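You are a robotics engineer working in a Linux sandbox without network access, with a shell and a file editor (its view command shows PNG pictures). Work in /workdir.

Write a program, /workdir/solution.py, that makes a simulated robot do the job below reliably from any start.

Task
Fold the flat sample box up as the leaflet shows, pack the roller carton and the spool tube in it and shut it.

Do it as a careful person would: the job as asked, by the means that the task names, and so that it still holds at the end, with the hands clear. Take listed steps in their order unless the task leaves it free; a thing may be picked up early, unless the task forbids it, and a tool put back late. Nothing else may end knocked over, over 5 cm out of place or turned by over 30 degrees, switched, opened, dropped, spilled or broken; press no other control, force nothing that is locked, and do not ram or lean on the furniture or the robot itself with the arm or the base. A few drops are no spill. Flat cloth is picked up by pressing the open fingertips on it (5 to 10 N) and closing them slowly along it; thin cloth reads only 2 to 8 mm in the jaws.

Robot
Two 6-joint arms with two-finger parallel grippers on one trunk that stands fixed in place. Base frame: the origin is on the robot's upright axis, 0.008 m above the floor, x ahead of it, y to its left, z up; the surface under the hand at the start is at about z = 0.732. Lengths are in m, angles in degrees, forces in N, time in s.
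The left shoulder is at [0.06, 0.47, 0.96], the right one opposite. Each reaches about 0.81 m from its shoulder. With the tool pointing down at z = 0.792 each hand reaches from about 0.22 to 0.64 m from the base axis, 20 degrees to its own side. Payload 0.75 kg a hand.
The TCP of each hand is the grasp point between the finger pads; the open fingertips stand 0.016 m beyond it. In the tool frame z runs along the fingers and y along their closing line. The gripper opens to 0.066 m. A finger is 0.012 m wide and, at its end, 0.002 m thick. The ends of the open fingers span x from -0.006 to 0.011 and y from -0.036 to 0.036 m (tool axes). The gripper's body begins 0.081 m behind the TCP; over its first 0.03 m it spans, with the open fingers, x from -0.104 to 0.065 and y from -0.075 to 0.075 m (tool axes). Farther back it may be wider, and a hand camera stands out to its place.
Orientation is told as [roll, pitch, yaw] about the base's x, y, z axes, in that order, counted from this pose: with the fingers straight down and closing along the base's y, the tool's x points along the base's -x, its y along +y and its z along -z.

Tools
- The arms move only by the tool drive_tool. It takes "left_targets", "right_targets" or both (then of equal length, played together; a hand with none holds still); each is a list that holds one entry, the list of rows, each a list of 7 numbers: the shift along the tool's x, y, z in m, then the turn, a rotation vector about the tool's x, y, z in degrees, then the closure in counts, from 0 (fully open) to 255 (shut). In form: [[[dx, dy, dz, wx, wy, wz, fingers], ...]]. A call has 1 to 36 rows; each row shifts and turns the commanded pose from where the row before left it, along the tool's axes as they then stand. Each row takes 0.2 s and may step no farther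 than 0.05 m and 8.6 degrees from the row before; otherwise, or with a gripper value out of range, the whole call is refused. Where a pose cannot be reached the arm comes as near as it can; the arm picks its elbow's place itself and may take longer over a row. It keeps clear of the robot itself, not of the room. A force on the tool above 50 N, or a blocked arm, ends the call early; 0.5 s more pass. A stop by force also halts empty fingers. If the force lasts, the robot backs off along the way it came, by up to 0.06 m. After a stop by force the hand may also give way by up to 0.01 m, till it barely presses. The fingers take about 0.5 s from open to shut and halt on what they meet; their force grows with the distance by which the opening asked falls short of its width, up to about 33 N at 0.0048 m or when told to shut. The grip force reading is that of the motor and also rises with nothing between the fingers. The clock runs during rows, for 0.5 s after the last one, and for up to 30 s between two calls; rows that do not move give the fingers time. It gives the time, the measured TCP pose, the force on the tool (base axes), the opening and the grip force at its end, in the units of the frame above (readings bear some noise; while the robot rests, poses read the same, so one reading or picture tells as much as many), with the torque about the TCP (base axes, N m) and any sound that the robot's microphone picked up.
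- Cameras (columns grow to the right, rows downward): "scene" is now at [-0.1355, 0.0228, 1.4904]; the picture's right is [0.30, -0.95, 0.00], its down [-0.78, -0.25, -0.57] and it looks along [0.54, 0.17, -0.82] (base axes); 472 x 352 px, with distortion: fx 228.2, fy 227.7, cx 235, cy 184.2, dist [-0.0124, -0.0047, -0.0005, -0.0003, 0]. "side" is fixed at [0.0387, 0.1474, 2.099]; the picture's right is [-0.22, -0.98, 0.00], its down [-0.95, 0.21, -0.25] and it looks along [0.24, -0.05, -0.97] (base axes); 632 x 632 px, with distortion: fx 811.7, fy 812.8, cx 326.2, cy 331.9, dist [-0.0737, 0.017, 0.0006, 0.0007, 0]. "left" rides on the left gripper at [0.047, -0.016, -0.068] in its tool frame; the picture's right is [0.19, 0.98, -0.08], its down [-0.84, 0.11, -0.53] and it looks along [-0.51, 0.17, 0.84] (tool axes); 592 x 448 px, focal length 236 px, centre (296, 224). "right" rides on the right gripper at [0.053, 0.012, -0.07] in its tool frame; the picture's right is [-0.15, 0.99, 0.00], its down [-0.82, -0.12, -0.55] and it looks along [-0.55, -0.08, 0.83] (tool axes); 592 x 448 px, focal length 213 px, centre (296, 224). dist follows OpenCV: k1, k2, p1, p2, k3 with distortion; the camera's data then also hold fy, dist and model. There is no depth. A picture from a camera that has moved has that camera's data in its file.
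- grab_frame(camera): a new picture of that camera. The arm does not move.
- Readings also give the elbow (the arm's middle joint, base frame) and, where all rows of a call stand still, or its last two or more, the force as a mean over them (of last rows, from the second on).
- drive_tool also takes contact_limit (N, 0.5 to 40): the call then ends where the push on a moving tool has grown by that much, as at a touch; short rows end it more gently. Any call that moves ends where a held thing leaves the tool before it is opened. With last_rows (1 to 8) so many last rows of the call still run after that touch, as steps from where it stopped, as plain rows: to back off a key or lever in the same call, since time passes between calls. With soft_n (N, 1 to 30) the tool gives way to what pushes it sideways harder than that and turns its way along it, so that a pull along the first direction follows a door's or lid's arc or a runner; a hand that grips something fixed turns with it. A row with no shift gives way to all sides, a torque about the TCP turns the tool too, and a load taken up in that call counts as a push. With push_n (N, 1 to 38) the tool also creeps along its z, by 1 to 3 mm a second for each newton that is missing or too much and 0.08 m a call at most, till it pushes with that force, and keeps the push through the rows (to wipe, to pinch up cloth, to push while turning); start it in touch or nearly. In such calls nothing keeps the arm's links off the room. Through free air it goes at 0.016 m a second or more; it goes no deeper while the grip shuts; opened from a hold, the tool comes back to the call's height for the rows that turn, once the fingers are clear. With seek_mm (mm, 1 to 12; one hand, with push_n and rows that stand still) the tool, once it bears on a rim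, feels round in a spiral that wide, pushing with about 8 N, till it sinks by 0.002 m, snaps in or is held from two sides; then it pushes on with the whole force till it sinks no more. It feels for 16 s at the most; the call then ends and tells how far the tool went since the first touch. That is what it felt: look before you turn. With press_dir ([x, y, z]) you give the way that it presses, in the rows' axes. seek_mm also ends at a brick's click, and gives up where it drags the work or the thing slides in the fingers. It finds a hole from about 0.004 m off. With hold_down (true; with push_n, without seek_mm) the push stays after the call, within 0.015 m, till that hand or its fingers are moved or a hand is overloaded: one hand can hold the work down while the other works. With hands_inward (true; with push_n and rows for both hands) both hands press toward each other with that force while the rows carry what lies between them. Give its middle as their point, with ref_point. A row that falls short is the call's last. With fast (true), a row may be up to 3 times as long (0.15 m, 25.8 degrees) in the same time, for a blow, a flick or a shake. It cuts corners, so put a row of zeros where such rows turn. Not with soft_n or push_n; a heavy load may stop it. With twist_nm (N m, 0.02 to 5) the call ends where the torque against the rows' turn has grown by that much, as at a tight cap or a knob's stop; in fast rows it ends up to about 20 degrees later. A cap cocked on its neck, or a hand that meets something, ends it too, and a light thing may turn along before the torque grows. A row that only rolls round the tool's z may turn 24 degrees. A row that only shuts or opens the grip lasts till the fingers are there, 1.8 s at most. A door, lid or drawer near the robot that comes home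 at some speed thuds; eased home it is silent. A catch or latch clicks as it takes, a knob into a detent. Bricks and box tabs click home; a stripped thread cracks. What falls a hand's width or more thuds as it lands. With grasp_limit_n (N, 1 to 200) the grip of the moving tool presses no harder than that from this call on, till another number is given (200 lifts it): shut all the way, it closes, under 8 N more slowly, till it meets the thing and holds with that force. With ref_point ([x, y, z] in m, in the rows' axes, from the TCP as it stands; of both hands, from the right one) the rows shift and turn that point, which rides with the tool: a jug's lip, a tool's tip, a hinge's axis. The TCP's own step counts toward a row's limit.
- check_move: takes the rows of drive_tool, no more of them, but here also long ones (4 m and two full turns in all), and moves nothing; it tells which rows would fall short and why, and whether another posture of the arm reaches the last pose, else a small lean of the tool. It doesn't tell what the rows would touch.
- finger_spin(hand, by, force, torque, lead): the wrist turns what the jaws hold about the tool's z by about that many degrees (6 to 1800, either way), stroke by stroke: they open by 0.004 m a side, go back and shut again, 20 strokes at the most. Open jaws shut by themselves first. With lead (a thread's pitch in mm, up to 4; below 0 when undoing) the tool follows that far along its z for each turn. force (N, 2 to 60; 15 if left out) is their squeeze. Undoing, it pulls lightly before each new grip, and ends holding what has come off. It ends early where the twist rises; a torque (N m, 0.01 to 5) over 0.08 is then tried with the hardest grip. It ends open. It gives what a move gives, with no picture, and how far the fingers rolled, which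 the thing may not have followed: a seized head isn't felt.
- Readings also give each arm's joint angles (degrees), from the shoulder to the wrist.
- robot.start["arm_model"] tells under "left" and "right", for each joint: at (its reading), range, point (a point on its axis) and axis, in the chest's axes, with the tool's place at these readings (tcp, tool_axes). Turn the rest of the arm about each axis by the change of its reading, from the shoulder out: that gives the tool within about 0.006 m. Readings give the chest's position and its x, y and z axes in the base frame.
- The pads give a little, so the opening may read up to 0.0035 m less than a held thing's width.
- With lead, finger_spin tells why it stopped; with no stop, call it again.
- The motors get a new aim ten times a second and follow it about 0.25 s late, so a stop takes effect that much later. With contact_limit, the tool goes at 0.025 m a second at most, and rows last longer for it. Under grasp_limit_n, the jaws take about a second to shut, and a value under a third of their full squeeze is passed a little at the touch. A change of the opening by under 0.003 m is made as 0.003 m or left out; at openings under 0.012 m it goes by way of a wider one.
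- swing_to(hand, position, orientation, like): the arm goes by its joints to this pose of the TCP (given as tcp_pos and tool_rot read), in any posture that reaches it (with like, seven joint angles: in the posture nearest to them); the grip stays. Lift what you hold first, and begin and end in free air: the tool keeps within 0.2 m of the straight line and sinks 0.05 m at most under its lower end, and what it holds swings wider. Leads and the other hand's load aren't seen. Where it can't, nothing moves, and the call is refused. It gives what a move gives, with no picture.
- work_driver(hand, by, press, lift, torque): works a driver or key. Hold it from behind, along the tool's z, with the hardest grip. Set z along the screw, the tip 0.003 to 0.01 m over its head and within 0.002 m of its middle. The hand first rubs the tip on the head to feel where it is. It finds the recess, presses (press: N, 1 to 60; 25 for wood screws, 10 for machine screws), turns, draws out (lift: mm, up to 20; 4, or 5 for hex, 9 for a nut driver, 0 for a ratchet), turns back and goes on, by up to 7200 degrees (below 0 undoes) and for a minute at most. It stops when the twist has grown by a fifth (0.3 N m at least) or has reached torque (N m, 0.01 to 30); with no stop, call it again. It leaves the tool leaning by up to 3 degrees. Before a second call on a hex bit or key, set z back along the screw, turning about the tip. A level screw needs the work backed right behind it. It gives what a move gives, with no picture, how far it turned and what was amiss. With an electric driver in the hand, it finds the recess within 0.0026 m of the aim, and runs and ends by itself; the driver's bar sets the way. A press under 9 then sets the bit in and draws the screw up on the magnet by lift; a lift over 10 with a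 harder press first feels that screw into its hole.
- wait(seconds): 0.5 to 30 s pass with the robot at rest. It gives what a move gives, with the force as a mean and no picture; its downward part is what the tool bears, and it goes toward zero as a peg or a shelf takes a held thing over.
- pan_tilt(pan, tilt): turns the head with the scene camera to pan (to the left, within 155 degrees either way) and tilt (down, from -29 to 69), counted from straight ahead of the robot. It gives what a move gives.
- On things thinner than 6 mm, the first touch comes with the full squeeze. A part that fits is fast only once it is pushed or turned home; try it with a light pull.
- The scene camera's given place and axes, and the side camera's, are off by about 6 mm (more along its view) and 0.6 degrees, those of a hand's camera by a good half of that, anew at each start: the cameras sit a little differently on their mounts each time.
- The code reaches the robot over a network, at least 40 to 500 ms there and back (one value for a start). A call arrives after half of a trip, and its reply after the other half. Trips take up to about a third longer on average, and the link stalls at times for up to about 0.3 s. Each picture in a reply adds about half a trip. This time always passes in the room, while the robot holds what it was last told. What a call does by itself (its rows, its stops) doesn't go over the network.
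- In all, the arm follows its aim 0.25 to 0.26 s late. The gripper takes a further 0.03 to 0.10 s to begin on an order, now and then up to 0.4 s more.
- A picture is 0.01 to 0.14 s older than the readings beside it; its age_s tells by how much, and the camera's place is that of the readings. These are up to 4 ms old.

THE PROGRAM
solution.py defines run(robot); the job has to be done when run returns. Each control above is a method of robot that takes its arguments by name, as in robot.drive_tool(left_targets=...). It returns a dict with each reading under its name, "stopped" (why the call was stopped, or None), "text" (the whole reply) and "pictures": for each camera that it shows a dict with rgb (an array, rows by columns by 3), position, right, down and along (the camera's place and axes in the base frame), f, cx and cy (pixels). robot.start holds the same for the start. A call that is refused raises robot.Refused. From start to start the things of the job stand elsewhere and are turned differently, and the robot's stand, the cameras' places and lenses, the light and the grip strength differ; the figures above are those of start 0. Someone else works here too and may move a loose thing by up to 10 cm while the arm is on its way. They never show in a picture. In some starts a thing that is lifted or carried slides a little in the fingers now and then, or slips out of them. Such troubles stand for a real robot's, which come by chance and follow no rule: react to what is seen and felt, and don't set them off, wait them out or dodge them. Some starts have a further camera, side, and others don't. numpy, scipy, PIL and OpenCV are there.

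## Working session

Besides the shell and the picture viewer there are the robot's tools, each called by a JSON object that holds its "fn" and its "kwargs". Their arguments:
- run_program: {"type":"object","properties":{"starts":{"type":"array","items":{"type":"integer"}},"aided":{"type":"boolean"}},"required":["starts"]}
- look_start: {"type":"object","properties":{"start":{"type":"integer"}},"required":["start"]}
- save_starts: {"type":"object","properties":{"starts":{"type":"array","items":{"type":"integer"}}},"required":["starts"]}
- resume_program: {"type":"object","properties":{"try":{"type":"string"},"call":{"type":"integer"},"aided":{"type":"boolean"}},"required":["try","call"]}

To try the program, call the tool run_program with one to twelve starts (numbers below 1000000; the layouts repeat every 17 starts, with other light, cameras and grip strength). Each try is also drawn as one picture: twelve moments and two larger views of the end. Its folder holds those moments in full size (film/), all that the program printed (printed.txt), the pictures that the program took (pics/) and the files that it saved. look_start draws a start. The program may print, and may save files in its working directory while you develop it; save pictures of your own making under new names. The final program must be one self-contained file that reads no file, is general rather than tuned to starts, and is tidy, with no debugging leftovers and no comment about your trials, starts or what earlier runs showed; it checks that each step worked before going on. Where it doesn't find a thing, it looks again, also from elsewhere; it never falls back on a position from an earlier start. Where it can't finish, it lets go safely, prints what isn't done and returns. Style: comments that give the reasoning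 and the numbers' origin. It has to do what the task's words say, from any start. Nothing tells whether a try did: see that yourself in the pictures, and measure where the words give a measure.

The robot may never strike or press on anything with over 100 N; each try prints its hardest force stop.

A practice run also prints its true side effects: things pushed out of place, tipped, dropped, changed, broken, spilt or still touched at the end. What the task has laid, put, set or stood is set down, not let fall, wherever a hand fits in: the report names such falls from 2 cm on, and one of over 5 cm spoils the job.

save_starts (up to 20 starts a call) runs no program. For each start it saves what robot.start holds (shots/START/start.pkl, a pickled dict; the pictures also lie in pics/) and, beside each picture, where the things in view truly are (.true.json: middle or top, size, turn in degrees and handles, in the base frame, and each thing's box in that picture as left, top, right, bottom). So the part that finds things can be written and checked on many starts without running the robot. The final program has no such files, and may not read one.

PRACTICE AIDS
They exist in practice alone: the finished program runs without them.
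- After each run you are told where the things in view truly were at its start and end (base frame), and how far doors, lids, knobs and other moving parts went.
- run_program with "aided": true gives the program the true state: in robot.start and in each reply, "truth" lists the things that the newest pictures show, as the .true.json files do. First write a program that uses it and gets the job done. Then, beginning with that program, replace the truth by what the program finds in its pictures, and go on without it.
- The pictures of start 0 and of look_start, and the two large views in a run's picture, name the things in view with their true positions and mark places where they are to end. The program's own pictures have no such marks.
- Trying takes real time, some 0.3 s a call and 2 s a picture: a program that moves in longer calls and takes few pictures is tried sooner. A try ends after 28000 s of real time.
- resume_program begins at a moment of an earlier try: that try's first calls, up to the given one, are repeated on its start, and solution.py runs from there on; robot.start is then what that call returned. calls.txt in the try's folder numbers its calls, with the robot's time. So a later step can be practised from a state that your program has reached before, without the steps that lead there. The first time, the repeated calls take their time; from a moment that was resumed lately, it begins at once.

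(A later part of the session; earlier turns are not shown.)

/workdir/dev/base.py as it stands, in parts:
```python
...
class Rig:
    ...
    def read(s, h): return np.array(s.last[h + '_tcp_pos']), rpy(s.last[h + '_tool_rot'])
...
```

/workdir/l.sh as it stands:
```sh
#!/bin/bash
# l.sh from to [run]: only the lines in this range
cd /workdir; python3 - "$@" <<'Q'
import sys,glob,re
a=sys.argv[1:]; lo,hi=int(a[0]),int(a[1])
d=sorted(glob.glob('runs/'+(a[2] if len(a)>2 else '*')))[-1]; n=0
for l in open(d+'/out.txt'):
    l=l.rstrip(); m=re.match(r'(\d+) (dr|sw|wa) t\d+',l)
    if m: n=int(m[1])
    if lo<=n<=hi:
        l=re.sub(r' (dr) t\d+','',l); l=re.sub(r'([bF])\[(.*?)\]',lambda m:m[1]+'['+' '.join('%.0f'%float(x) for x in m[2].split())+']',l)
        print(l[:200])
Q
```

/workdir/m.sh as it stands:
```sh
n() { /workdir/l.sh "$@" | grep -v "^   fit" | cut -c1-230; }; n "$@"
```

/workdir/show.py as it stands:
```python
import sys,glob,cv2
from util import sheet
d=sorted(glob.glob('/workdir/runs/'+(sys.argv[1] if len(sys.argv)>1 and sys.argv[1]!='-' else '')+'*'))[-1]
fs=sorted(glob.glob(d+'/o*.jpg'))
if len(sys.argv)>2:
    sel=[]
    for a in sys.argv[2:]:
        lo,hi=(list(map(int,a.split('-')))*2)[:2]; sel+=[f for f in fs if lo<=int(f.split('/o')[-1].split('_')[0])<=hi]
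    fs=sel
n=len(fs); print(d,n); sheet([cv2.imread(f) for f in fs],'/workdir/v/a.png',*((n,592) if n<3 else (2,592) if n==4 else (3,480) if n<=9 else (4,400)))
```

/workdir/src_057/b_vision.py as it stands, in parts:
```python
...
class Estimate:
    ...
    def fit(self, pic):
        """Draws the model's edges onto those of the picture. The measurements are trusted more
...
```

```bash
cd /workdir && sed -n 108,376p src/e_look.py; ./m.sh 360 380 057_start24
```

```text
    return ConvexHull(np.r_[points, points[abs(points[:, 0] - 0.25) < 0.025] - [0.08, 0]]).equations


class Surveyor(Planner):
    """Keeps track of where the box, the two items, the leaflet and the bench are."""

    def __init__(self, robot):
        super().__init__(robot)
        self.items, self.bench_edges, self.locked = {}, None, ()

    def off_bench(self, points):
        return (points[..., :2] @ self.bench_edges[:, :2].T + self.bench_edges[:, 2]).max(-1)

    def view(self, camera):
        return View(self.picture(camera), self.est)

    def put_item(self, name, place):
        middle, axes = self.est.box_pose()
        height = self.bench() + CARD * (panel_at(*((place[:2] - middle[:2]) @ axes[:2, :2])) == 0)
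        self.items[name] = (place, height)
        self.obstacles[name] = solid(placed(item_corners(name), place, height))

    def find_item(self, name, view):
        """Lays the item's silhouette on its colour and its white label. Gives the share of the
        item that is in view, or 0 if it does not fit anywhere."""
        pic, height = view.pic, self.bench()
        ground = view.on_level(height + 0.01)
        on_card = np.isfinite(card_hits(self.est.frames(), pic.eye, view.rays).min(0))
        on_bench = (self.off_bench(ground) < -0.015) & np.isinf(solid_hits([(self.obstacles["leaflet"], 0.01)], pic.eye, view.rays))
        if (on_bench & ~on_card).sum() < 50:
            return 0
        warmth, light = view.of(pic.warmth), view.of(pic.light)
        red, yellow = -np.diff(np.log(view.of(pic.rgb) + 4)).T
        warmth, light, yellow, red = (v - np.median(v[on_bench & ~on_card]) for v in (warmth, light, yellow, red))
        card = [np.median(v[on_card]) if on_card.sum() > 50 else usual
                for v, usual in ((warmth, 0.27), (yellow, 0.36), (red, 0.24), (light, 0))]
        # The head camera's few pixels on an item are blurred with their surroundings.
        blue_by, yellow_by, white_by = (0.13, 0.25, 0.3) if pic.camera in HANDS else (0.07, 0.11, 0.15)
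        # Card in its own shade is as yellow as the carton, but it is also redder and darker.
        yellow -= card[1] + yellow_by + 2.5 * np.maximum(red - card[2] - 0.06, 0)
        shade = np.interp(light - card[3], (-1.5, 0, 0.5), (-1.5, 0, 0.2)) * on_card
        colours = {"spool tube": warmth < -blue_by, "roller carton": yellow + shade > 0}
        label = (light > white_by) & (warmth < card[0] - 0.08)
        kinds = [colours[name], sum(colours.values()) > 0, label, (warmth > 0.15) & ~on_card]
        votes = np.array([np.select(kinds, [1, -0.7, white, 0.6], -0.7) for white in (-0.1, 1)]).T
        votes[~on_bench & (warmth > 0.1)] = 0                  # there is a yellow stripe on the floor
        seeds = ground[colours[name] & on_bench, :2]
        for _ in range(3):
            if len(seeds) < 4:
                break
            seed = max(seeds[::1 + len(seeds) // 100], key=lambda s: (np.linalg.norm(seeds - s, axis=1) < 0.04).sum())
            near = np.linalg.norm(ground[:, :2] - seed, axis=1) < 0.15
            if shown := self.fit_item(name, view, view.rays[near], votes[near], seed):
                return shown
            seeds = seeds[np.linalg.norm(seeds - seed, axis=1) > 0.06]
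        return 0

    def fit_item(self, name, view, rays, votes, seed):
        """Each ray has two votes: for passing through the item, and for meeting its label there."""
        pic, height, planes, size = view.pic, self.bench(), solid(item_corners(name)), ITEMS[name]

        def covered(place):
            R = rz(place[2])
            eye, own = (pic.eye - [*place[:2], height]) @ R, rays @ R
            hit = np.flatnonzero(np.isfinite(solid_hits([(planes, 0)], eye, own)))
            top = eye + own[hit] * (size[2] - eye[2]) / own[hit, 2:]
            return votes[hit, 1 * (abs(top[:, :2]) < size[:2] * [0.43, 0.4]).all(1)]
        starts = [[*placed(np.array([along, 0, 0]), (*seed, turn), 0)[:2], turn]
                  for turn in np.arange(0, 180, 15) * DEG for along in (-0.04, 0, 0.04)]
        starts = sorted(starts + list(self.items.get(name, ())[:1]), key=lambda place: -covered(place).sum())
        place, score = max((climb(lambda p: covered(p).sum(), s, rz(s[2]).T * [[0.012], [0.012], [12 * DEG]], 5) for s in starts[:4]),
                           key=lambda found: found[1])
        whole = cv2.contourArea(cv2.convexHull(np.float32(pic.project(placed(item_corners(name), place, height))))) / view.step ** 2
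        self.last = (score / max(len(covered(place)), 1), len(covered(place)) / whole)
        if len(covered(place)) < 0.36 * whole or score < 0.4 * len(covered(place)) + 0.1 * (whole - len(covered(place))):
            return 0
        self.put_item(name, place)
        return len(covered(place)) / whole

    def find_box(self, view, turns, beyond=0.0):
        """Seeks the box, folded as it is, all over the bench in a fixed camera's picture. This
        is rough, so it counts only if it finds the box beyond that distance from where it was."""
        place, contrast = view.find_outline(view.pic.warmth / 0.15, functools.partial(card_outline, self.est, view.pic),
                                            self.est.box_pose()[0][2], turns)
        found = contrast > 0.42 and np.linalg.norm(wrap(place - self.place()) * [1, 1, 0.12]) > beyond
        if found:
            self.est.reset(self.est.at["place"], place, [0.012, 0.012, 3 * DEG])
        return found

    def area_votes(self, view):
        """Rays that pass near the box, and for each, +1 if it meets card and -1 if not."""
        vote = 2 * view.of(view.card) - 1
        vote[(self.off_bench(view.on_level(self.bench())) > 0) & (vote > 0)] = 0.1       # the floor is brown too
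        vote[np.isfinite(solid_hits([(s, 0.004) for s in self.obstacles.values()], view.pic.eye, view.rays))] = 0
        near = np.linalg.norm(np.cross(unit(view.rays), self.est.box_pose()[0] - view.pic.eye), axis=1) < 0.38
        keep = np.flatnonzero(near & (vote != 0))[::3]
        return view.pic.eye, view.rays[keep], vote[keep]

    def edge_votes(self, view, frames):
        """By panel, how many of its edge samples lie on an edge in the picture, and how many do not."""
        est, pic = self.est, view.pic
        est.place_camera(pic)
        which, on_card = est.visible_edges(pic, frames, [], np.flatnonzero(EDGE_PANEL))
        p, _, across = est.outline(pic, frames, which)
        uv = pic.project(p)
        found = est.edge_strength(pic, view.card, uv, unit(pic.project(p + 1e-4 * across) - uv + 1e-9),
                                  np.array([-0.4, 0, 0.4]) * view.step, on_card).max(1) > 0.35
        # Card before card often shows no edge, and shadows on it show false ones. A crease has
        # samples from both of its panels.
        weight = np.where(on_card, 0.35, 1) / (1 + (EDGE_CREASE[which] >= 0)) * np.isfinite(view.at(view.card, p))
        return np.array([np.bincount(EDGE_PANEL[which], weight * (found == kind), len(NAMES)) for kind in (1, 0)])

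    def area_score(self, areas):
        frames = self.est.frames()
        return sum(vote[np.isfinite(card_hits(frames, eye, rays).min(0))].sum() for eye, rays, vote in areas)

    def match_silhouettes(self, areas, creases):
        """Finds the box's place and these creases' angles roughly, however wrong they were."""
        est = self.est
        i = np.array([*est.at["place"], *(est.at[c] for c in creases)])
        before, steps = est.x[i], np.array([0.016, 0.016] + [6 * DEG] * (1 + len(creases)))

        def score(x):
            est.x[i] = x
            return self.area_score(areas) - 2 * np.log1p(((x - before) / steps) ** 2).sum()
        x, _ = climb(score, before, steps, 2)
        for k in range(3, len(x)):
            x = max([x] + [np.r_[x[:k], a * DEG, x[k + 1:]] for a in range(0, 111, 10)], key=score)
        est.reset(i, climb(score, x, steps / 2, 2)[0], np.maximum(np.sqrt(est.P[i, i]), steps / 3))

    def make_out(self, views):
        """Fits the box. An edge fit finds only what is near, so where edges disagree it is begun
        again from other angles; such a fit is kept only if it is clearly better."""
        est, areas = self.est, [self.area_votes(view) for view in views]
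        est.loosen_box()
        for crease in self.locked:
            est.expect(crease, 89.5, 1.5)
        x0, P0, creases, fits = est.x.copy(), est.P.copy(), est.at["creases"], []
        unsure = [c for c in CREASES if est.doubt(c) > 5]

        def fit(handicap=0):
            agree = self.try_fit(views, 0)
            found, missed = np.stack([self.edge_votes(view, est.frames()) for view in views], 1)
            surprise = np.log1p((est.x - x0)[creases] ** 2 / (P0[creases, creases] + (3 * DEG) ** 2)).sum()
            wrong = [NAMES[k] for k in np.flatnonzero((missed > 4 + 0.25 * found).any(0))]
            fits.append((self.area_score(areas) + (0.5 * found - missed).sum() - 6 * surprise - handicap,
                         est.x, est.P, agree, [c for c in CREASES if any(hangs_on(panel, c) for panel in wrong)]))
            est.x, est.P = x0.copy(), P0.copy()
            return max(fits, key=lambda f: f[0])[1:]
        x, P, agree, wrong = fit()
        if agree < 0.75:
            self.match_silhouettes(areas, unsure)
            x, P, agree, wrong = fit(10)
        for crease, turn in itertools.product(CREASES, (-15, 15, -40, 40)):
            base = x if agree > 0.6 else x0
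            if crease in wrong and crease not in self.locked and -20 < base[est.at[crease]] / DEG + turn < 115:
                est.x[est.at["place"]], est.x[creases] = base[est.at["place"]], base[creases]
                for c in wrong:
                    if hangs_on(c, crease):
                        est.expect(c, base[est.at[c]] / DEG + turn if c == crease else x0[est.at[c]] / DEG, 8)
                x, P, agree, wrong = fit(10)
        est.x, est.P = x, P
        self.last = agree
        return agree > 0.6

    def try_fit(self, views, least=0.6):
        """Fits the edges in the pictures and gives the share of them that agree. If that is too
        small, it takes the fit back and gives 0."""
        est = self.est
        before = (est.x.copy(), est.P.copy())
        shares, counts = np.array([est.fit(view.pic) for view in views]).T
        agree = shares @ counts / max(counts.sum(), 1)
        if agree < least:
            est.x, est.P = before
        return agree * (agree >= least)

    def look(self, *cameras):
        """A last correction from close by. Such a picture may show too little of the box to
        fit it, so the head camera has the say on whether the box is still there."""
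        before = self.est.box_pose()[0]
        views = [self.view(camera) for camera in cameras]
        self.est.loosen_box()
        seen = self.try_fit(views) or self.try_fit([self.view("scene")])
        if not seen or np.linalg.norm(self.est.box_pose()[0] - before) > 0.015:
            raise Stuck("the box is not where it was")

    def viewpoint(self, hand, target, distance, lean, heading, spin):
        """The pose that has the target in the half of the hand's picture that the fingers leave free."""
        away = math.atan2(*(target - SHOULDER[hand])[1::-1]) + heading * DEG
        axes = rz(away) @ ry(-lean * DEG) @ rz(spin * DEG - away) @ DOWN
        sight = axes[:, 2]
        axes = axes @ ry(12 * DEG)
        return Pose(target - distance * sight - axes @ self.est.mount[hand][0], axes, OPEN)

    def go_and_view(self, hand, target, distance=0.29, lean=15, spin=None):
        """Takes the hand's camera to where it sees the target about as asked."""
        def pose(_, farther, *way):
            return self.viewpoint(hand, target, distance + farther, *way)

        def dislike(_, farther, its_lean, heading, its_spin):
            turn = abs(math.sin(its_spin * DEG)) if spin is None else abs(wrap((its_spin - spin) * DEG))
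            return 2 * farther + abs(its_lean - lean) / 150 + abs(heading) / 400 + 0.2 * turn + 0.08 * np.linalg.norm(
                rotvec(self.aim(hand).axes.T @ rz(its_spin * DEG) @ DOWN))
        self.travel(hand, pose(*self.choose(
            "look from above", itertools.product([hand], (0, 0.06), (0, 15, 30, 45, 55), (0, -40, 40), range(0, 360, 30)),
            lambda *way: [(pose(*way), self.est.frames())], (), [self.aim(other(hand))], dislike)))
        return self.view(hand)

    def inspect(self, hand, y=-20, leans=(15, 0, 35)):
        """Finds the box and its crease angles anew, from above this place on its middle line."""
        est = self.est
        for lean in leans:
            middle, axes = est.box_pose()
            height = max(0.02, (card_points(est.frames())[:, 2].max() - middle[2]) / 3)
            views = [self.go_and_view(hand, middle + axes @ [0, y * MM, height], lean=lean), self.view("scene")]
            before = (est.x.copy(), est.P.copy())
            if self.make_out(views):
                return
            est.x, est.P = before
            if not any(self.aim(h).push.any() for h in HANDS):
                self.find_box(views[1], self.place()[2] / DEG + np.arange(-42, 43, 6), 0.03)
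        raise Stuck("the box cannot be made out")

    def calibrate(self, hand, ways):
        """Looks at the flat blank from several sides, which tells the arm's errors."""
        self.take_turn(hand)
        fingers_seen = False
        for way in ways:
            middle, axes = self.est.box_pose()
            view = self.go_and_view(hand, middle + axes[:, 1] * (0.04 if hand == "left" else -0.07), *way)
            fingers_seen = fingers_seen or self.est.fit_fingers(view.pic)
            if not self.try_fit([self.view("scene")]):
                self.inspect(hand)
            else:
                self.try_fit([view])

    def survey(self):
        """With the hands drawn back, the head camera shows all that is on the bench."""
        for hand in HANDS:
            self.swing(hand, PARKED[hand])
        for pan in (0, -25, 25):
            self.call("pan_tilt", pan=pan, tilt=55)
            self.call("wait", seconds=1)
            view = self.view("scene")
            if self.find_box(view, range(-180, 180, 6)) and self.try_fit([view]):
                break
        else:
            raise Stuck("the flat box is not to be seen")
        view = View(view.pic, self.est)
        foot, _ = view.find_outline(view.pic.light / 0.4, functools.partial(rim, LEAFLET, 10), self.bench(), range(-90, 91, 6))
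        self.obstacles["leaflet"] = solid(placed(np.r_[LEAFLET, LEAFLET[:2] + [0.19, 0, 0]], foot, self.bench()))
        beside = placed(card_outline(self.est, view.pic, 0.025)[1], self.place(), self.bench())
        self.bench_edges = bench_outline(view, placed(EDGE_POINT, self.place(), 0), beside, self.bench())
        self.calibrate("left", [(0.32, 15, 0), (0.24, 30, -60), (0.22, 15, 30)])
        for name in ITEMS:
            self.locate(name)

    def locate(self, name):
        """Seeks an item with the head camera, and failing that with a hand's, all over the bench."""
        self.park(self.busy)
        self.take_turn("left")
        if self.find_item(name, self.view("scene")):
            return
        spots = [self.items[name][0][:2]] if name in self.items else []
        for spot in spots + [self.place()[:2], (0.28, 0.22), (0.52, 0.22), (0.4, 0.42), (0.26, 0), (0.58, 0)]:
            if any(self.find_item(name, view()) for view in (
                    lambda: self.go_and_view("left", np.array([*spot, self.bench()])), lambda: self.view("scene"))):
                return
        raise Stuck("the " + name + " is not to be seen")
360 R b[-36 -189 197] e[-0.2 0.2 -1.6] F[0 -0 -2] w23.8  flap=51
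361 R b[-25 -190 249] e[-0.2 0.7 -0.8] F[-4 -1 -1] w65.8
364 L b[5 33 77] e[-1.7 0.4 -2.6] F[2 -5 -2] w39.8
  plan take a side left 1 side- 1 0 -10 |  0s
365 R b[-285 -188 240] e[-0.2 -0.3 -2.4] F[2 1 1] w65.8
366 L b[-87 -4 72] e[0.5 -0.6 1.1] F[-1 6 0] w24.9
368 L b[-88 -3 38] e[-0.9 -0.1 0.4] F[-1 -1 2] w24.9
369 L b[-88 -3 38] e[-2.0 0.1 -0.5] F[-0 2 1] w2.0
370 L b[-93 66 38] e[0.7 -2.4 -0.6] F[1 -2 9] w2.0 box [386 1 737] -4 t0
371 L b[-87 6 85] e[-0.9 0.6 -2.9] F[1 -3 -2] w39.8
372 L b[-67 8 236] e[0.1 0.7 -1.6] F[0 -0 -2] w66.1
  plan press the front wall left 1 0 |  0s
375 L b[-0 67 80] e[-0.5 0.0 0.5] F[-4 4 0] w50.1
377 L b[-1 67 49] e[-1.2 -0.2 -0.6] F[2 -2 28] w50.1
378 L b[-1 68 98] e[-1.3 0.4 -1.9] F[2 0 -2] w50.1
379 wa t951
CHECKPOINT 10 057_start24 379 t951
STEP 10 pack the roller carton
  plan carry the roller carton left (-1, 15, 0, 22) 0 3.142 | reach=9 card=8 0s
380 L b[215 299 93] e[-0.1 4.4 -1.3] F[-7 2 -0] w64.1
  item 381 rolle left 1.003468975940006 0.93 1.00 [3.9 -4.3] -2
```

```bash
cd /workdir && ./l.sh 472 496 057_start13 | cut -c1-200 | grep -v "^   fit.*0\.[0-5][0-9] " | head -60; python3 show.py 057_start24 391-393 407-409; cp v/a.png v/b.png; python3 show.py 057_start13 492-495
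```

```text
472 L b[-85 85 38] e[0.1 0.3 -0.8] F[0 -2 9] w1.7 box [382 -2 735] -5 t0
473 L b[-88 6 87] e[-1.9 0.7 -1.0] F[4 -4 -3] w39.7
474 L b[-66 7 237] e[-0.9 0.4 -0.6] F[0 -1 -2] w63.8
   fit left 0.84 [2.8 -0.8 -0.6] 0.2
   fit scene 0.76 [2.6 -0.7 -0.7] 0.2
   fit left 0.89 [2.8 -0.1 -0.7] 0.2
   fit scene 0.76 [3.0 0.2 -0.7] 0.4
   fit left 0.88 [2.9 -0.8 -0.6] 0.1
   fit scene 0.76 [2.7 -0.6 -0.7] 0.2
   fit left 0.88 [2.9 -0.7 -0.6] 0.2
   fit scene 0.76 [2.7 -0.3 -0.7] 0.3
   fit left 0.89 [2.8 -0.2 -0.6] 0.2
   fit scene 0.76 [2.9 -0.1 -0.7] 0.3
  plan press the front wall left 1 0 |  0s
477 L b[-1 68 82] e[-1.4 0.3 2.3] F[-3 4 0] w49.9
   fit left 0.89 [3.2 -0.7 -0.7] 0.3
479 L b[-2 68 49] e[-1.9 0.7 -1.1] F[2 -2 26] w49.9
480 L b[-2 68 100] e[-1.7 0.4 -0.2] F[-0 -0 -2] w49.9
481 wa t1153
CHECKPOINT 10 057_start13 481 t1153
STEP 10 pack the roller carton
  plan carry the roller carton left (1, 0, 0, 0) 0 0 | card=12 0s
482 L b[27 327 93] e[-1.5 0.4 -0.4] F[3 -1 -2] w64.7
  item 483 rolle left 1.0074718712318562 0.94 1.01 [2.3 -2.0] 0
484 L b[27 327 33] e[-1.3 -0.3 0.9] F[0 -0 2] w64.7
  item 485 rolle left 0.9996866459296498 0.91 1.00 [2.2 -1.7] 0
486 L b[28 328 6] e[-1.1 0.3 1.9] F[1 0 2] w64.7
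487 L b[28 329 5] e[-0.9 1.5 0.7] F[-0 0 3] w45.8
488 L b[25 330 63] e[-3.4 2.0 -3.5] F[1 -1 -5] w45.8
489 L b[-0 15 65] e[-3.8 0.6 -1.2] F[-4 5 -2] w45.8
490 L b[-0 14 8] e[-3.6 0.3 0.9] F[-2 2 4] w45.8
491 L b[1 13 78] e[-2.2 -0.9 -1.3] F[2 -1 -2] w55.7
492 L b[0 53 242] e[-2.4 1.7 -2.3] F[5 -4 0] w65.8
   fit left 0.85 [2.7 -0.2 -0.7] 0.3
   fit scene 0.77 [2.5 0.2 -0.7] 0.3 wing-=68(72)
   fit left 0.90 [2.7 0.9 -0.7] 0.4 wing-=68(72)
   fit scene 0.78 [2.9 1.0 -0.7] 0.5 wing-=67(72)
   fit left 0.92 [2.5 0.6 -0.7] 0.2 wing-=68(72)
   fit scene 0.78 [2.6 0.7 -0.7] 0.3 wing-=67(72)
   fit left 0.65 [2.6 1.0 -0.7] 0.3 back=-0(41) lid=-4(0) wing-=68(72)
   fit left 0.83 [2.6 0.9 -0.7] 0.3 back=81(41) wing-=68(72)
   fit left 0.88 [2.7 0.8 -0.7] 0.3 lid=-5(0) wing-=68(72)
   fit scene 0.79 [2.8 0.9 -0.6] 0.4 wing-=67(72)
   fit left 0.91 [2.5 0.7 -0.7] 0.2 wing-=68(72)
   fit scene 0.78 [2.7 0.8 -0.7] 0.4 wing-=67(72)
   fit left 0.82 [2.6 0.8 -0.7] 0.2 lid=41(0) wing-=68(72)
  item 495 rolle left 0.38959593498933326 0.78 0.39 [-172.8 201.5] -88
MISHAP 495 there is no room to carry the roller carton @ pack>fetch>set_aside>carry>choose
496 L b[4 66 313] e[-2.8 0.9 0.5] F[-4 4 -2] w65.8
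/workdir/runs/057_start24 6
/workdir/runs/057_start13 3
```

View /workdir/v/a.png

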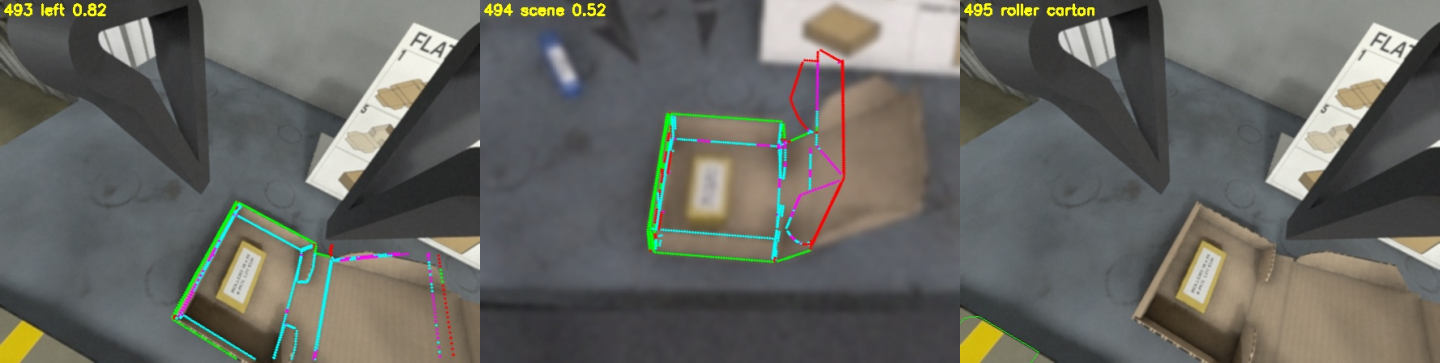

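View /workdir/v/b.png

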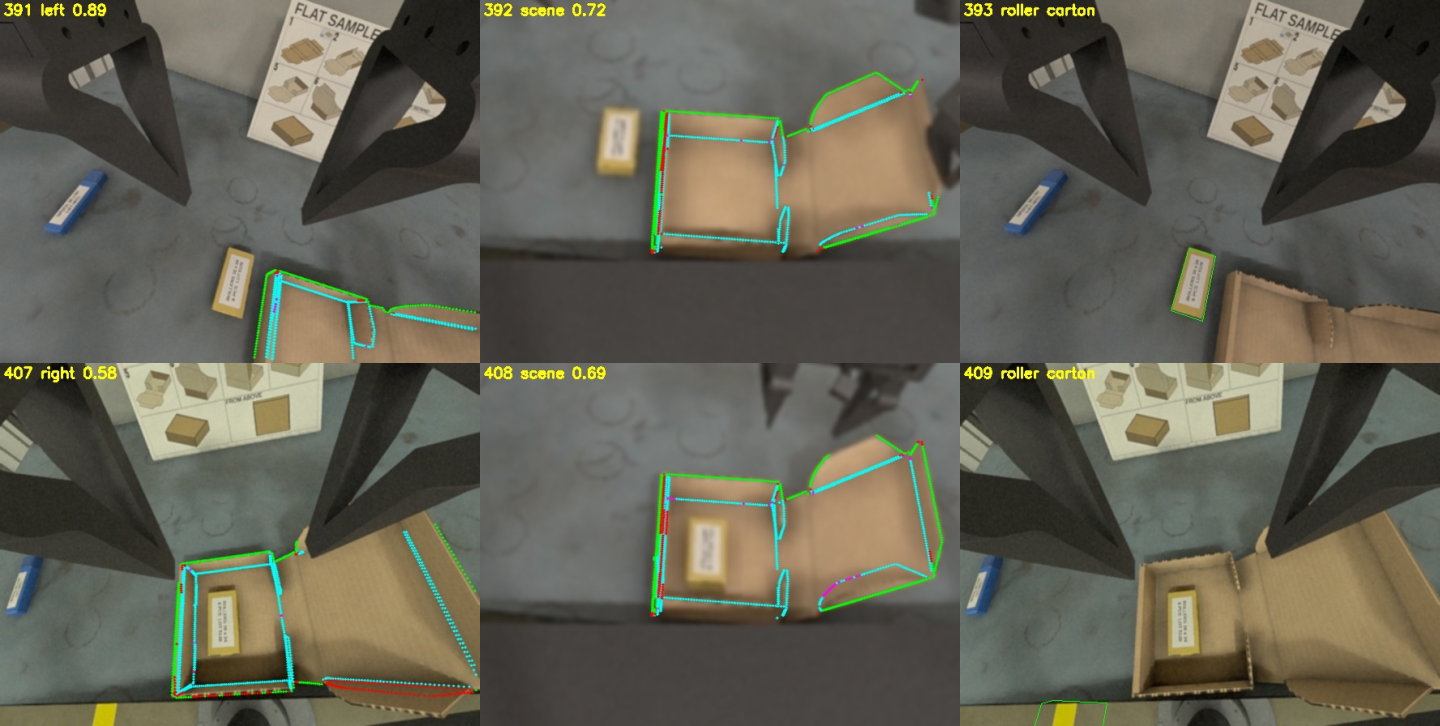

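```bash
cd /workdir; cat > t36.py <<'EOF'
import pickle,sys
log=pickle.load(open('/workdir/runs/%s/log.pkl'%sys.argv[1],'rb'))
for e in log:
    if int(sys.argv[2])<=e[0]<=int(sys.argv[3]):
        for t in e[3].get('truth',[]):
            if t['name'].startswith(sys.argv[4]): print(e[0],e[1],{k:v for k,v in t.items() if k in('centre','yaw','tilt','top')})
EOF
python3 t36.py 057_start24 383 390 roller; ./m.sh 155 167 057_start10; ./m.sh 320 349 057_start11
```

```text
383 grab_frame {'centre': [0.63, 0.241, 0.746], 'yaw': -93.0, 'tilt': 0}
384 drive_tool {'centre': [0.63, 0.241, 0.746], 'yaw': -93.0, 'tilt': 0}
385 drive_tool {'centre': [0.628, 0.24, 0.746], 'yaw': -92.0, 'tilt': 0}
386 drive_tool {'centre': [0.628, 0.246, 0.786], 'yaw': -96.0, 'tilt': 43}
387 drive_tool {'centre': [0.377, 0.016, 0.789], 'yaw': -5.0, 'tilt': 44}
388 drive_tool {'centre': [0.388, 0.015, 0.749], 'yaw': -4.0, 'tilt': 4}
389 drive_tool {'centre': [0.388, 0.015, 0.746], 'yaw': -4.0, 'tilt': 0}
390 drive_tool {'centre': [0.388, 0.015, 0.746], 'yaw': -4.0, 'tilt': 0}
155 L b[-101 19 15] e[0.9 0.8 -1.2] F[-2 3 1] w1.8 box [356 -18 742] -3 t1
156 L b[-88 25 64] e[-2.0 -0.6 -1.6] F[3 -4 -2] w39.8 box [356 -18 740] -3 t0 side-=75
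157 L b[-58 9 203] e[0.3 0.6 -0.8] F[1 -1 -2] w63.8
  plan take a side left 1 side- 1 40 0 | deck=-8 3s
  plan lever up a side right 40 side+ -1 50 0 |  0s
160 L b[-91 468 238] e[0.5 0.2 -1.1] F[2 -0 0] w63.8
161 R b[104 -47 17] e[-1.1 -0.0 0.3] F[-4 -5 1] w65.9
163 R b[105 -46 0] e[-0.7 0.9 0.8] F[-5 -4 13] w65.4
164 R b[106 -46 0] e[2.2 0.4 0.5] F[5 5 4] w61.4
165 R b[105 -47 0] e[0.9 -0.5 -0.2] F[5 5 18] w61.1
166 R b[106 -47 4] e[4.9 -0.8 -7.3] F[-5 -6 1] w62.1 box [351 -19 740] -3 t0  {'stopped': 'stopped in row 9 (right hand): the force on the tool passed its limit at 52 N (the readings are from after th
MISHAP 166 stopped in row 9 (right hand): the force on the tool passed its limit at 52 N (the readings are from after the stop); the commanded pose is now the me @ second_side>raise_side>lever>move>dr
167 R b[110 -47 77] e[1.3 1.3 3.7] F[2 1 -2] w65.9
320 wa t700
CHECKPOINT 7 057_start11 320 t700
STEP 7 roll the front wall over into its slots
  plan take a side right 1 side+ -1 -20 -20 | other hand=-2 0s
321 L b[-80 464 239] e[-1.5 0.8 0.3] F[2 -0 0] w66.0
322 R b[92 -22 69] e[-0.9 0.7 1.0] F[-3 -3 1] w35.0
324 R b[92 -22 12] e[-1.2 0.8 1.3] F[1 -1 1] w35.0
325 R b[87 -23 14] e[0.8 -0.0 -0.7] F[5 4 0] w2.0  fe+=86 side+=89
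326 R b[139 -36 16] e[0.5 0.0 0.7] F[-5 -3 0] w2.0 box [409 -16 743] -4 t1
327 R b[86 -24 12] e[-0.8 -1.3 -3.0] F[-3 -2 9] w2.0 box [407 -17 741] -4 t0
  plan roll the front wall left -1 |  0s
328 L b[-83 160 67] e[0.1 0.3 0.1] F[-2 2 1] w66.0
331 L b[-75 22 60] e[1.0 -5.5 15.9] F[-6 8 23] w66.0 box [412 -28 741] -2 t0 front=91 fe+=90 fe-=111 inner=10 side-=64 top=47
332 L b[-89 14 42] e[-22.3 -13.1 1.5] F[-11 7 8] w44.5 box [422 -35 741] -3 t0 fe-=136 side-=40 top=75
333 L b[-53 64 17] e[-2.9 -1.0 -2.6] F[2 -2 4] w39.5 box [419 -20 741] -8 t0 fe-=164 inner=46 side-=56 top=99
334 L b[-53 64 17] e[-2.9 -0.9 -2.7] F[2 -3 2] w39.5
335 L b[-55 68 22] e[-4.9 -6.3 1.4] F[2 -5 -1] w10.5 box [417 -24 744] -6 t1 fe-=137 inner=110 top=70
336 R b[96 -32 13] e[9.7 -9.0 -2.2] F[8 5 3] w2.0
337 L b[-55 68 14] e[-5.0 -6.0 -0.3] F[-1 0 13] w12.0 box [416 -25 741] -7 t0 fe-=141 inner=101 top=79 {'heard': 'click, click'}
338 L b[-49 62 81] e[1.5 1.7 -1.8] F[1 -1 -3] w30.5 box [412 -24 741] -6 t0 fe-=129
339 R b[85 -44 70] e[-0.6 0.2 -1.2] F[4 4 -2] w30.0 box [407 -18 741] -5 t0
340 R b[-185 -301 239] e[1.1 0.3 1.0] F[-1 -2 -1] w64.0
341 L b[-63 48 202] e[0.5 2.1 -2.2] F[3 -4 0] w65.8
  plan press the front wall left 1 0 |  0s
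344 L b[0 66 82] e[0.3 -1.0 2.3] F[-3 3 -0] w48.8
346 L b[-1 68 49] e[-0.8 0.2 -1.1] F[3 -3 23] w48.8  fe-=125 inner=91 top=90
347 L b[0 66 100] e[0.4 -1.2 -0.2] F[1 -1 -3] w48.8
348 wa t774
CHECKPOINT 8 057_start11 348 t774
STEP 8 fold up the back wall
  plan take a side left 1 side- 1 0 0 |  0s
349 L b[-88 -6 74] e[-0.8 -2.5 2.5] F[-0 -1 1] w24.3
```

```bash
cd /workdir && cat > t37.py <<'EOF'
import pickle,sys,glob,re,numpy as np
# near side angle + hand pos at the roll's first move; tilt of the items while carried
for d in sorted(glob.glob('runs/04[5-6]_*')+glob.glob('runs/05[07]_*')):
    try: log=pickle.load(open(d+'/log.pkl','rb'))
    except Exception: continue
    txt=open(d+'/out.txt').read(); o=d[5:]
    m=re.search(r'plan roll the front wall.*\n(?:.*\n)*?(\d+) L .*\n((?:   fit.*\n)*)(\d+) L (b\S+ \S+ \S+ e\S+ \S+ \S+)',txt)
    if m:
        a={}
        for e in log:
            if e[0]<=int(m[1]):
                a.update({t['name'][16:]:t['now'] for t in e[3].get('truth',[]) if 'now' in t})
        o+=' side-=%.0f fe-=%.0f %s | %s'%(a['right side'],a['right front ear'],m[4],re.sub(r'\s+',' ',m[2].split('\n')[-2])[14:75])
    tl={}
    for e in log:
        for t in e[3].get('truth',[]):
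            if t['name'][:5] in('rolle','spool') and t.get('tilt',0)>4: tl.setdefault(t['name'][:2],[]).append((e[0],t['tilt']))
    print(o,{k:max(v,key=lambda x:x[1]) for k,v in tl.items()},re.findall(r'carry the (..).*?\(.*?, .*?, .*?, (-?22)\)',txt))
EOF
python3 t37.py
```

```text
045_start0 {} []
045_start1 {} [('ro', '-22'), ('ro', '22'), ('ro', '22')]
045_start2 {'sp': (475, 7)} [('sp', '22'), ('sp', '-22'), ('sp', '-22'), ('sp', '-22'), ('sp', '-22'), ('sp', '-22'), ('sp', '-22')]
045_start3 {} [('sp', '-22')]
045_start4 {'ro': (418, 56)} []
045_start5 {} []
046_start1 {} []
046_start10 {} []
046_start11 {} [('ro', '22'), ('ro', '-22')]
046_start12 {} []
046_start13 {} [('ro', '22')]
046_start16 {} []
046_start5 {} []
046_start6 {} []
046_start8 {} []
050_start10 {} [('sp', '22')]
050_start11 {'ro': (38, 22)} [('ro', '-22'), ('ro', '-22')]
050_start13 {} []
050_start19 {} [('sp', '-22'), ('sp', '-22')]
050_start24 {} []
050_start26 {} []
050_start31 {} []
050_start5 {} [('ro', '-22'), ('ro', '-22')]
057_start10 {} []
057_start11 {'ro': (38, 20)} [('ro', '-22'), ('ro', '-22')]
057_start13 {} [('ro', '22')]
057_start24 {'ro': (387, 44)} [('ro', '22')]
057_start26 {} []
057_start36 {'sp': (26, 12)} [('sp', '-22')]
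057_start48 {} []
057_start49 {} []
```

```bash
cd /workdir && ./m.sh 411 421 045_start4; python3 t36.py 045_start4 415 421 roller; cat > t37.py <<'EOF'
import pickle,sys,glob,re,numpy as np
for d in sorted(sum([glob.glob('runs/%s_*'%r) for r in sys.argv[1:]],[])):
    L=open(d+'/out.txt').read().split('\n'); k=[i for i,l in enumerate(L) if 'plan roll the' in l]
    if not k: continue
    log=pickle.load(open(d+'/log.pkl','rb'))
    M=[(i,l) for i,l in enumerate(L) if i>k[0] and re.match(r'\d+ L',l)]
    a={}
    for e in log:
        if e[0]<=int(M[0][1].split()[0]): a.update({t['name'][16:]:t['now'] for t in e[3].get('truth',[]) if 'now' in t})
    g=lambda l:re.search(r'b\[.*?\] e\[.*?\]',l)[0]
    print(d[5:].replace('start',''),'side-=%.0f fe-=%.0f'%(a['right side'],a['right front ear']),g(M[1][1]),g(M[2][1]),'|',L[M[1][0]-1][12:60])
EOF
grep -m1 -A3 "plan roll" runs/057_start11/out.txt | cut -c1-100
```

```text
411 R b[-33 -5 100] e[1.7 -0.5 0.1] F[-2 -3 0] w65.5
  item 412 rolle right True 0.82 1.00 [-36.4 0.5] -1
413 R b[-35 15 41] e[1.7 0.1 1.1] F[-3 -4 1] w65.5
  item 414 rolle right True 0.80 1.00 [-36.7 0.2] -0
415 R b[-36 14 12] e[0.7 -0.3 0.3] F[1 1 1] w65.5
416 R b[-37 14 9] e[-1.0 -1.3 -2.9] F[-0 -1 0] w48.1
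417 R b[-37 13 69] e[-0.7 -1.4 -4.0] F[1 1 -4] w47.4
418 R b[1 16 74] e[-2.3 1.7 1.2] F[-4 -5 1] w47.3
419 R b[2 15 13] e[-1.3 0.7 1.7] F[-0 0 4] w46.4
420 R b[3 -2 82] e[-0.4 -0.4 -2.1] F[4 4 -1] w56.3
421 R b[1 -54 254] e[0.4 -2.1 -1.1] F[1 1 -1] w64.3
  item 424 rolle right True 0.66 1.01 [-0.3 3.8] 1
  plan carry the roller carton right (-1, 0, 12, 0) 0 0 |  0s
415 drive_tool {'centre': [0.375, 0.014, 0.746], 'yaw': -178.0, 'tilt': 0}
416 drive_tool {'centre': [0.375, 0.013, 0.746], 'yaw': -177.0, 'tilt': 0}
417 drive_tool {'centre': [0.362, 0.022, 0.78], 'yaw': -157.0, 'tilt': 49}
418 drive_tool {'centre': [0.397, 0.025, 0.783], 'yaw': -153.0, 'tilt': 56}
419 drive_tool {'centre': [0.415, 0.012, 0.75], 'yaw': 178.0, 'tilt': 10}
420 drive_tool {'centre': [0.415, 0.013, 0.746], 'yaw': 178.0, 'tilt': 0}
421 drive_tool {'centre': [0.415, 0.013, 0.746], 'yaw': 178.0, 'tilt': 0}
  plan roll the front wall left -1 |  0s
328 dr t721 L b[-83.1 160.1 67.4] e[0.1 0.3 0.1] F[-2.0 1.8 1.1] w66.0   
   fit right 1.00 [1.1 5.1 0.7] -0.1 fe+=75(86) inner=6(1)
   fit left 0.85 [1.4 3.8 0.6] -0.3 fe+=75(86) inner=6(1)
```

```bash
cd /workdir && python3 t37.py 045 046 050 057
```

```text
Traceback (most recent call last):
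  File "/workdir/t37.py", line 9, in <module>
    if e[0]<=int(M[0][1].split()[0]): a.update({t['name'][16:]:t['now'] for t in e[3].get('truth',[]) if 'now' in t})
                 ~^^^
IndexError: list index out of range
```

```bash
cd /workdir && sed -i "s/re.match(r'\\\\d+ L',l)/re.match(r'\\\\d+ dr t\\\\d+ L',l)/" t37.py && python3 t37.py 045 046 050 057 | sed 's/\.[0-9]//g' | cut -c1-150
```

```text
045_0 side-=72 fe-=76 b[-76 31 41] e[-0 3 -2] b[-70 29 48] e[-4 2 -2] | 06 [0 -1 0] -0 front=46(29) inner=6(1)
045_1 side-=73 fe-=76 b[-75 31 42] e[0 3 -1] b[-70 30 47] e[-4 2 -2] | 03 [2 1 1] 0 fe+=76(85) inner=6(1)
045_2 side-=70 fe-=75 b[-76 25 48] e[0 -2 4] b[-72 26 46] e[-5 -1 2] | 03 [-0 -7 -0] -0 fe+=75(86) inner=7(1)
045_3 side-=71 fe-=76 b[-77 28 42] e[-1 1 -1] b[-71 28 46] e[-4 0 -3] | 07 [-0 2 -1] -0 fe+=76(86) inner=8(1)
045_4 side-=76 fe-=76 b[-77 29 40] e[-0 2 -3] b[-71 28 49] e[-4 1 -2] | 02 [-0 2 -1] -0 fe+=77(86) inner=6(1)
045_5 side-=72 fe-=76 b[-76 31 41] e[0 4 -2] b[-71 30 47] e[-4 3 -3] |  08 [1 -3 0] 0 fe+=77(86) inner=7(1)
046_1 side-=74 fe-=76 b[-75 30 42] e[0 3 -0] b[-70 29 48] e[-3 1 -0] | 01 [3 2 1] 0 fe+=76(85) inner=5(1)
046_10 side-=75 fe-=76 b[-75 29 42] e[1 1 -1] b[-71 27 49] e[-4 -0 -0] | 05 [-2 8 0] 0 fe+=77(86) inner=6(1)
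046_12 side-=76 fe-=76 b[-76 28 42] e[-0 0 -1] b[-71 28 48] e[-4 0 -1] | 06 [8 5 -1] -0 fe+=76(86) inner=7(1) t
046_16 side-=76 fe-=76 b[-73 27 42] e[2 -0 -0] b[-68 26 47] e[-2 -0 -2] | 02 [2 -3 -0] -0 fe+=76(86) inner=7(1) 
046_6 side-=71 fe-=75 b[-75 31 42] e[0 3 -1] b[-70 30 48] e[-3 2 -1] | 02 [-3 -0 1] -0 fe+=76(86) inner=7(1)
046_8 side-=75 fe-=76 b[-76 29 42] e[-0 1 -1] b[-71 28 46] e[-5 1 -3] | 06 [7 1 -1] 0 fe+=76(86)
050_10 side-=75 fe-=76 b[-75 29 40] e[0 1 -2] b[-71 28 49] e[-4 0 -1] | 00 [-0 8 -0] 1 fe+=76(86) inner=7(1) t
050_19 side-=71 fe-=75 b[-76 32 41] e[0 4 -1] b[-70 30 48] e[-3 2 -2] | 04 [-1 -4 0] 0 fe+=76(84) inner=6(1)
050_24 side-=71 fe-=75 b[-77 31 42] e[-1 4 -1] b[-71 31 46] e[-4 3 -3] | 08 [1 -3 0] -0 front=47(33) fe+=77(82)
050_26 side-=72 fe-=76 b[-74 31 42] e[1 3 -1] b[-70 28 48] e[-3 1 -1] | 08 [1 -2 0] -0 fe+=77(84) inner=6(1)
050_31 side-=75 fe-=76 b[-75 29 42] e[0 2 -0] b[-71 29 46] e[-4 2 -3] | 04 [0 0 0] -0 fe+=76(86) inner=7(1) to
050_5 side-=74 fe-=76 b[-75 31 41] e[1 3 -2] b[-70 29 48] e[-3 1 -2] | 05 [-0 -0 0] 0 fe+=76(85) inner=6(1)
057_11 side-=70 fe-=76 b[-75 22 59] e[1 -5 15] b[-89 14 42] e[-22 -13 1] | 05 [1 3 0] -0 fe+=75(86) inner=6(1)
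057_13 side-=76 fe-=76 b[-76 31 42] e[-0 3 -1] b[-72 28 48] e[-5 1 -1] | 06 [3 -1 -1] 0 fe+=76(86) inner=6(1) t
057_24 side-=71 fe-=76 b[-77 31 40] e[-1 4 -2] b[-71 31 48] e[-4 3 -2] | 03 [1 -2 0] 0 fe+=76(84) inner=6(1)
057_26 side-=76 fe-=76 b[-76 30 42] e[-0 3 -1] b[-70 27 48] e[-4 0 -1] | 02 [1 -2 0] -0 front=46(35) fe+=77(82)
057_36 side-=73 fe-=76 b[-76 29 44] e[-0 1 0] b[-72 29 45] e[-5 1 -2] | 07 [-3 -1 1] -0 fe+=77(85) inner=7(1)
057_48 side-=71 fe-=76 b[-76 30 41] e[-0 2 -2] b[-70 28 49] e[-4 0 -1] | 05 [3 -0 -0] 0 fe+=76(85) inner=7(1) t
057_49 side-=74 fe-=75 b[-76 29 42] e[-0 2 -1] b[-71 28 48] e[-4 1 -1] | 09 [1 -3 -2] -1 fe+=77(86) inner=6(1)
```

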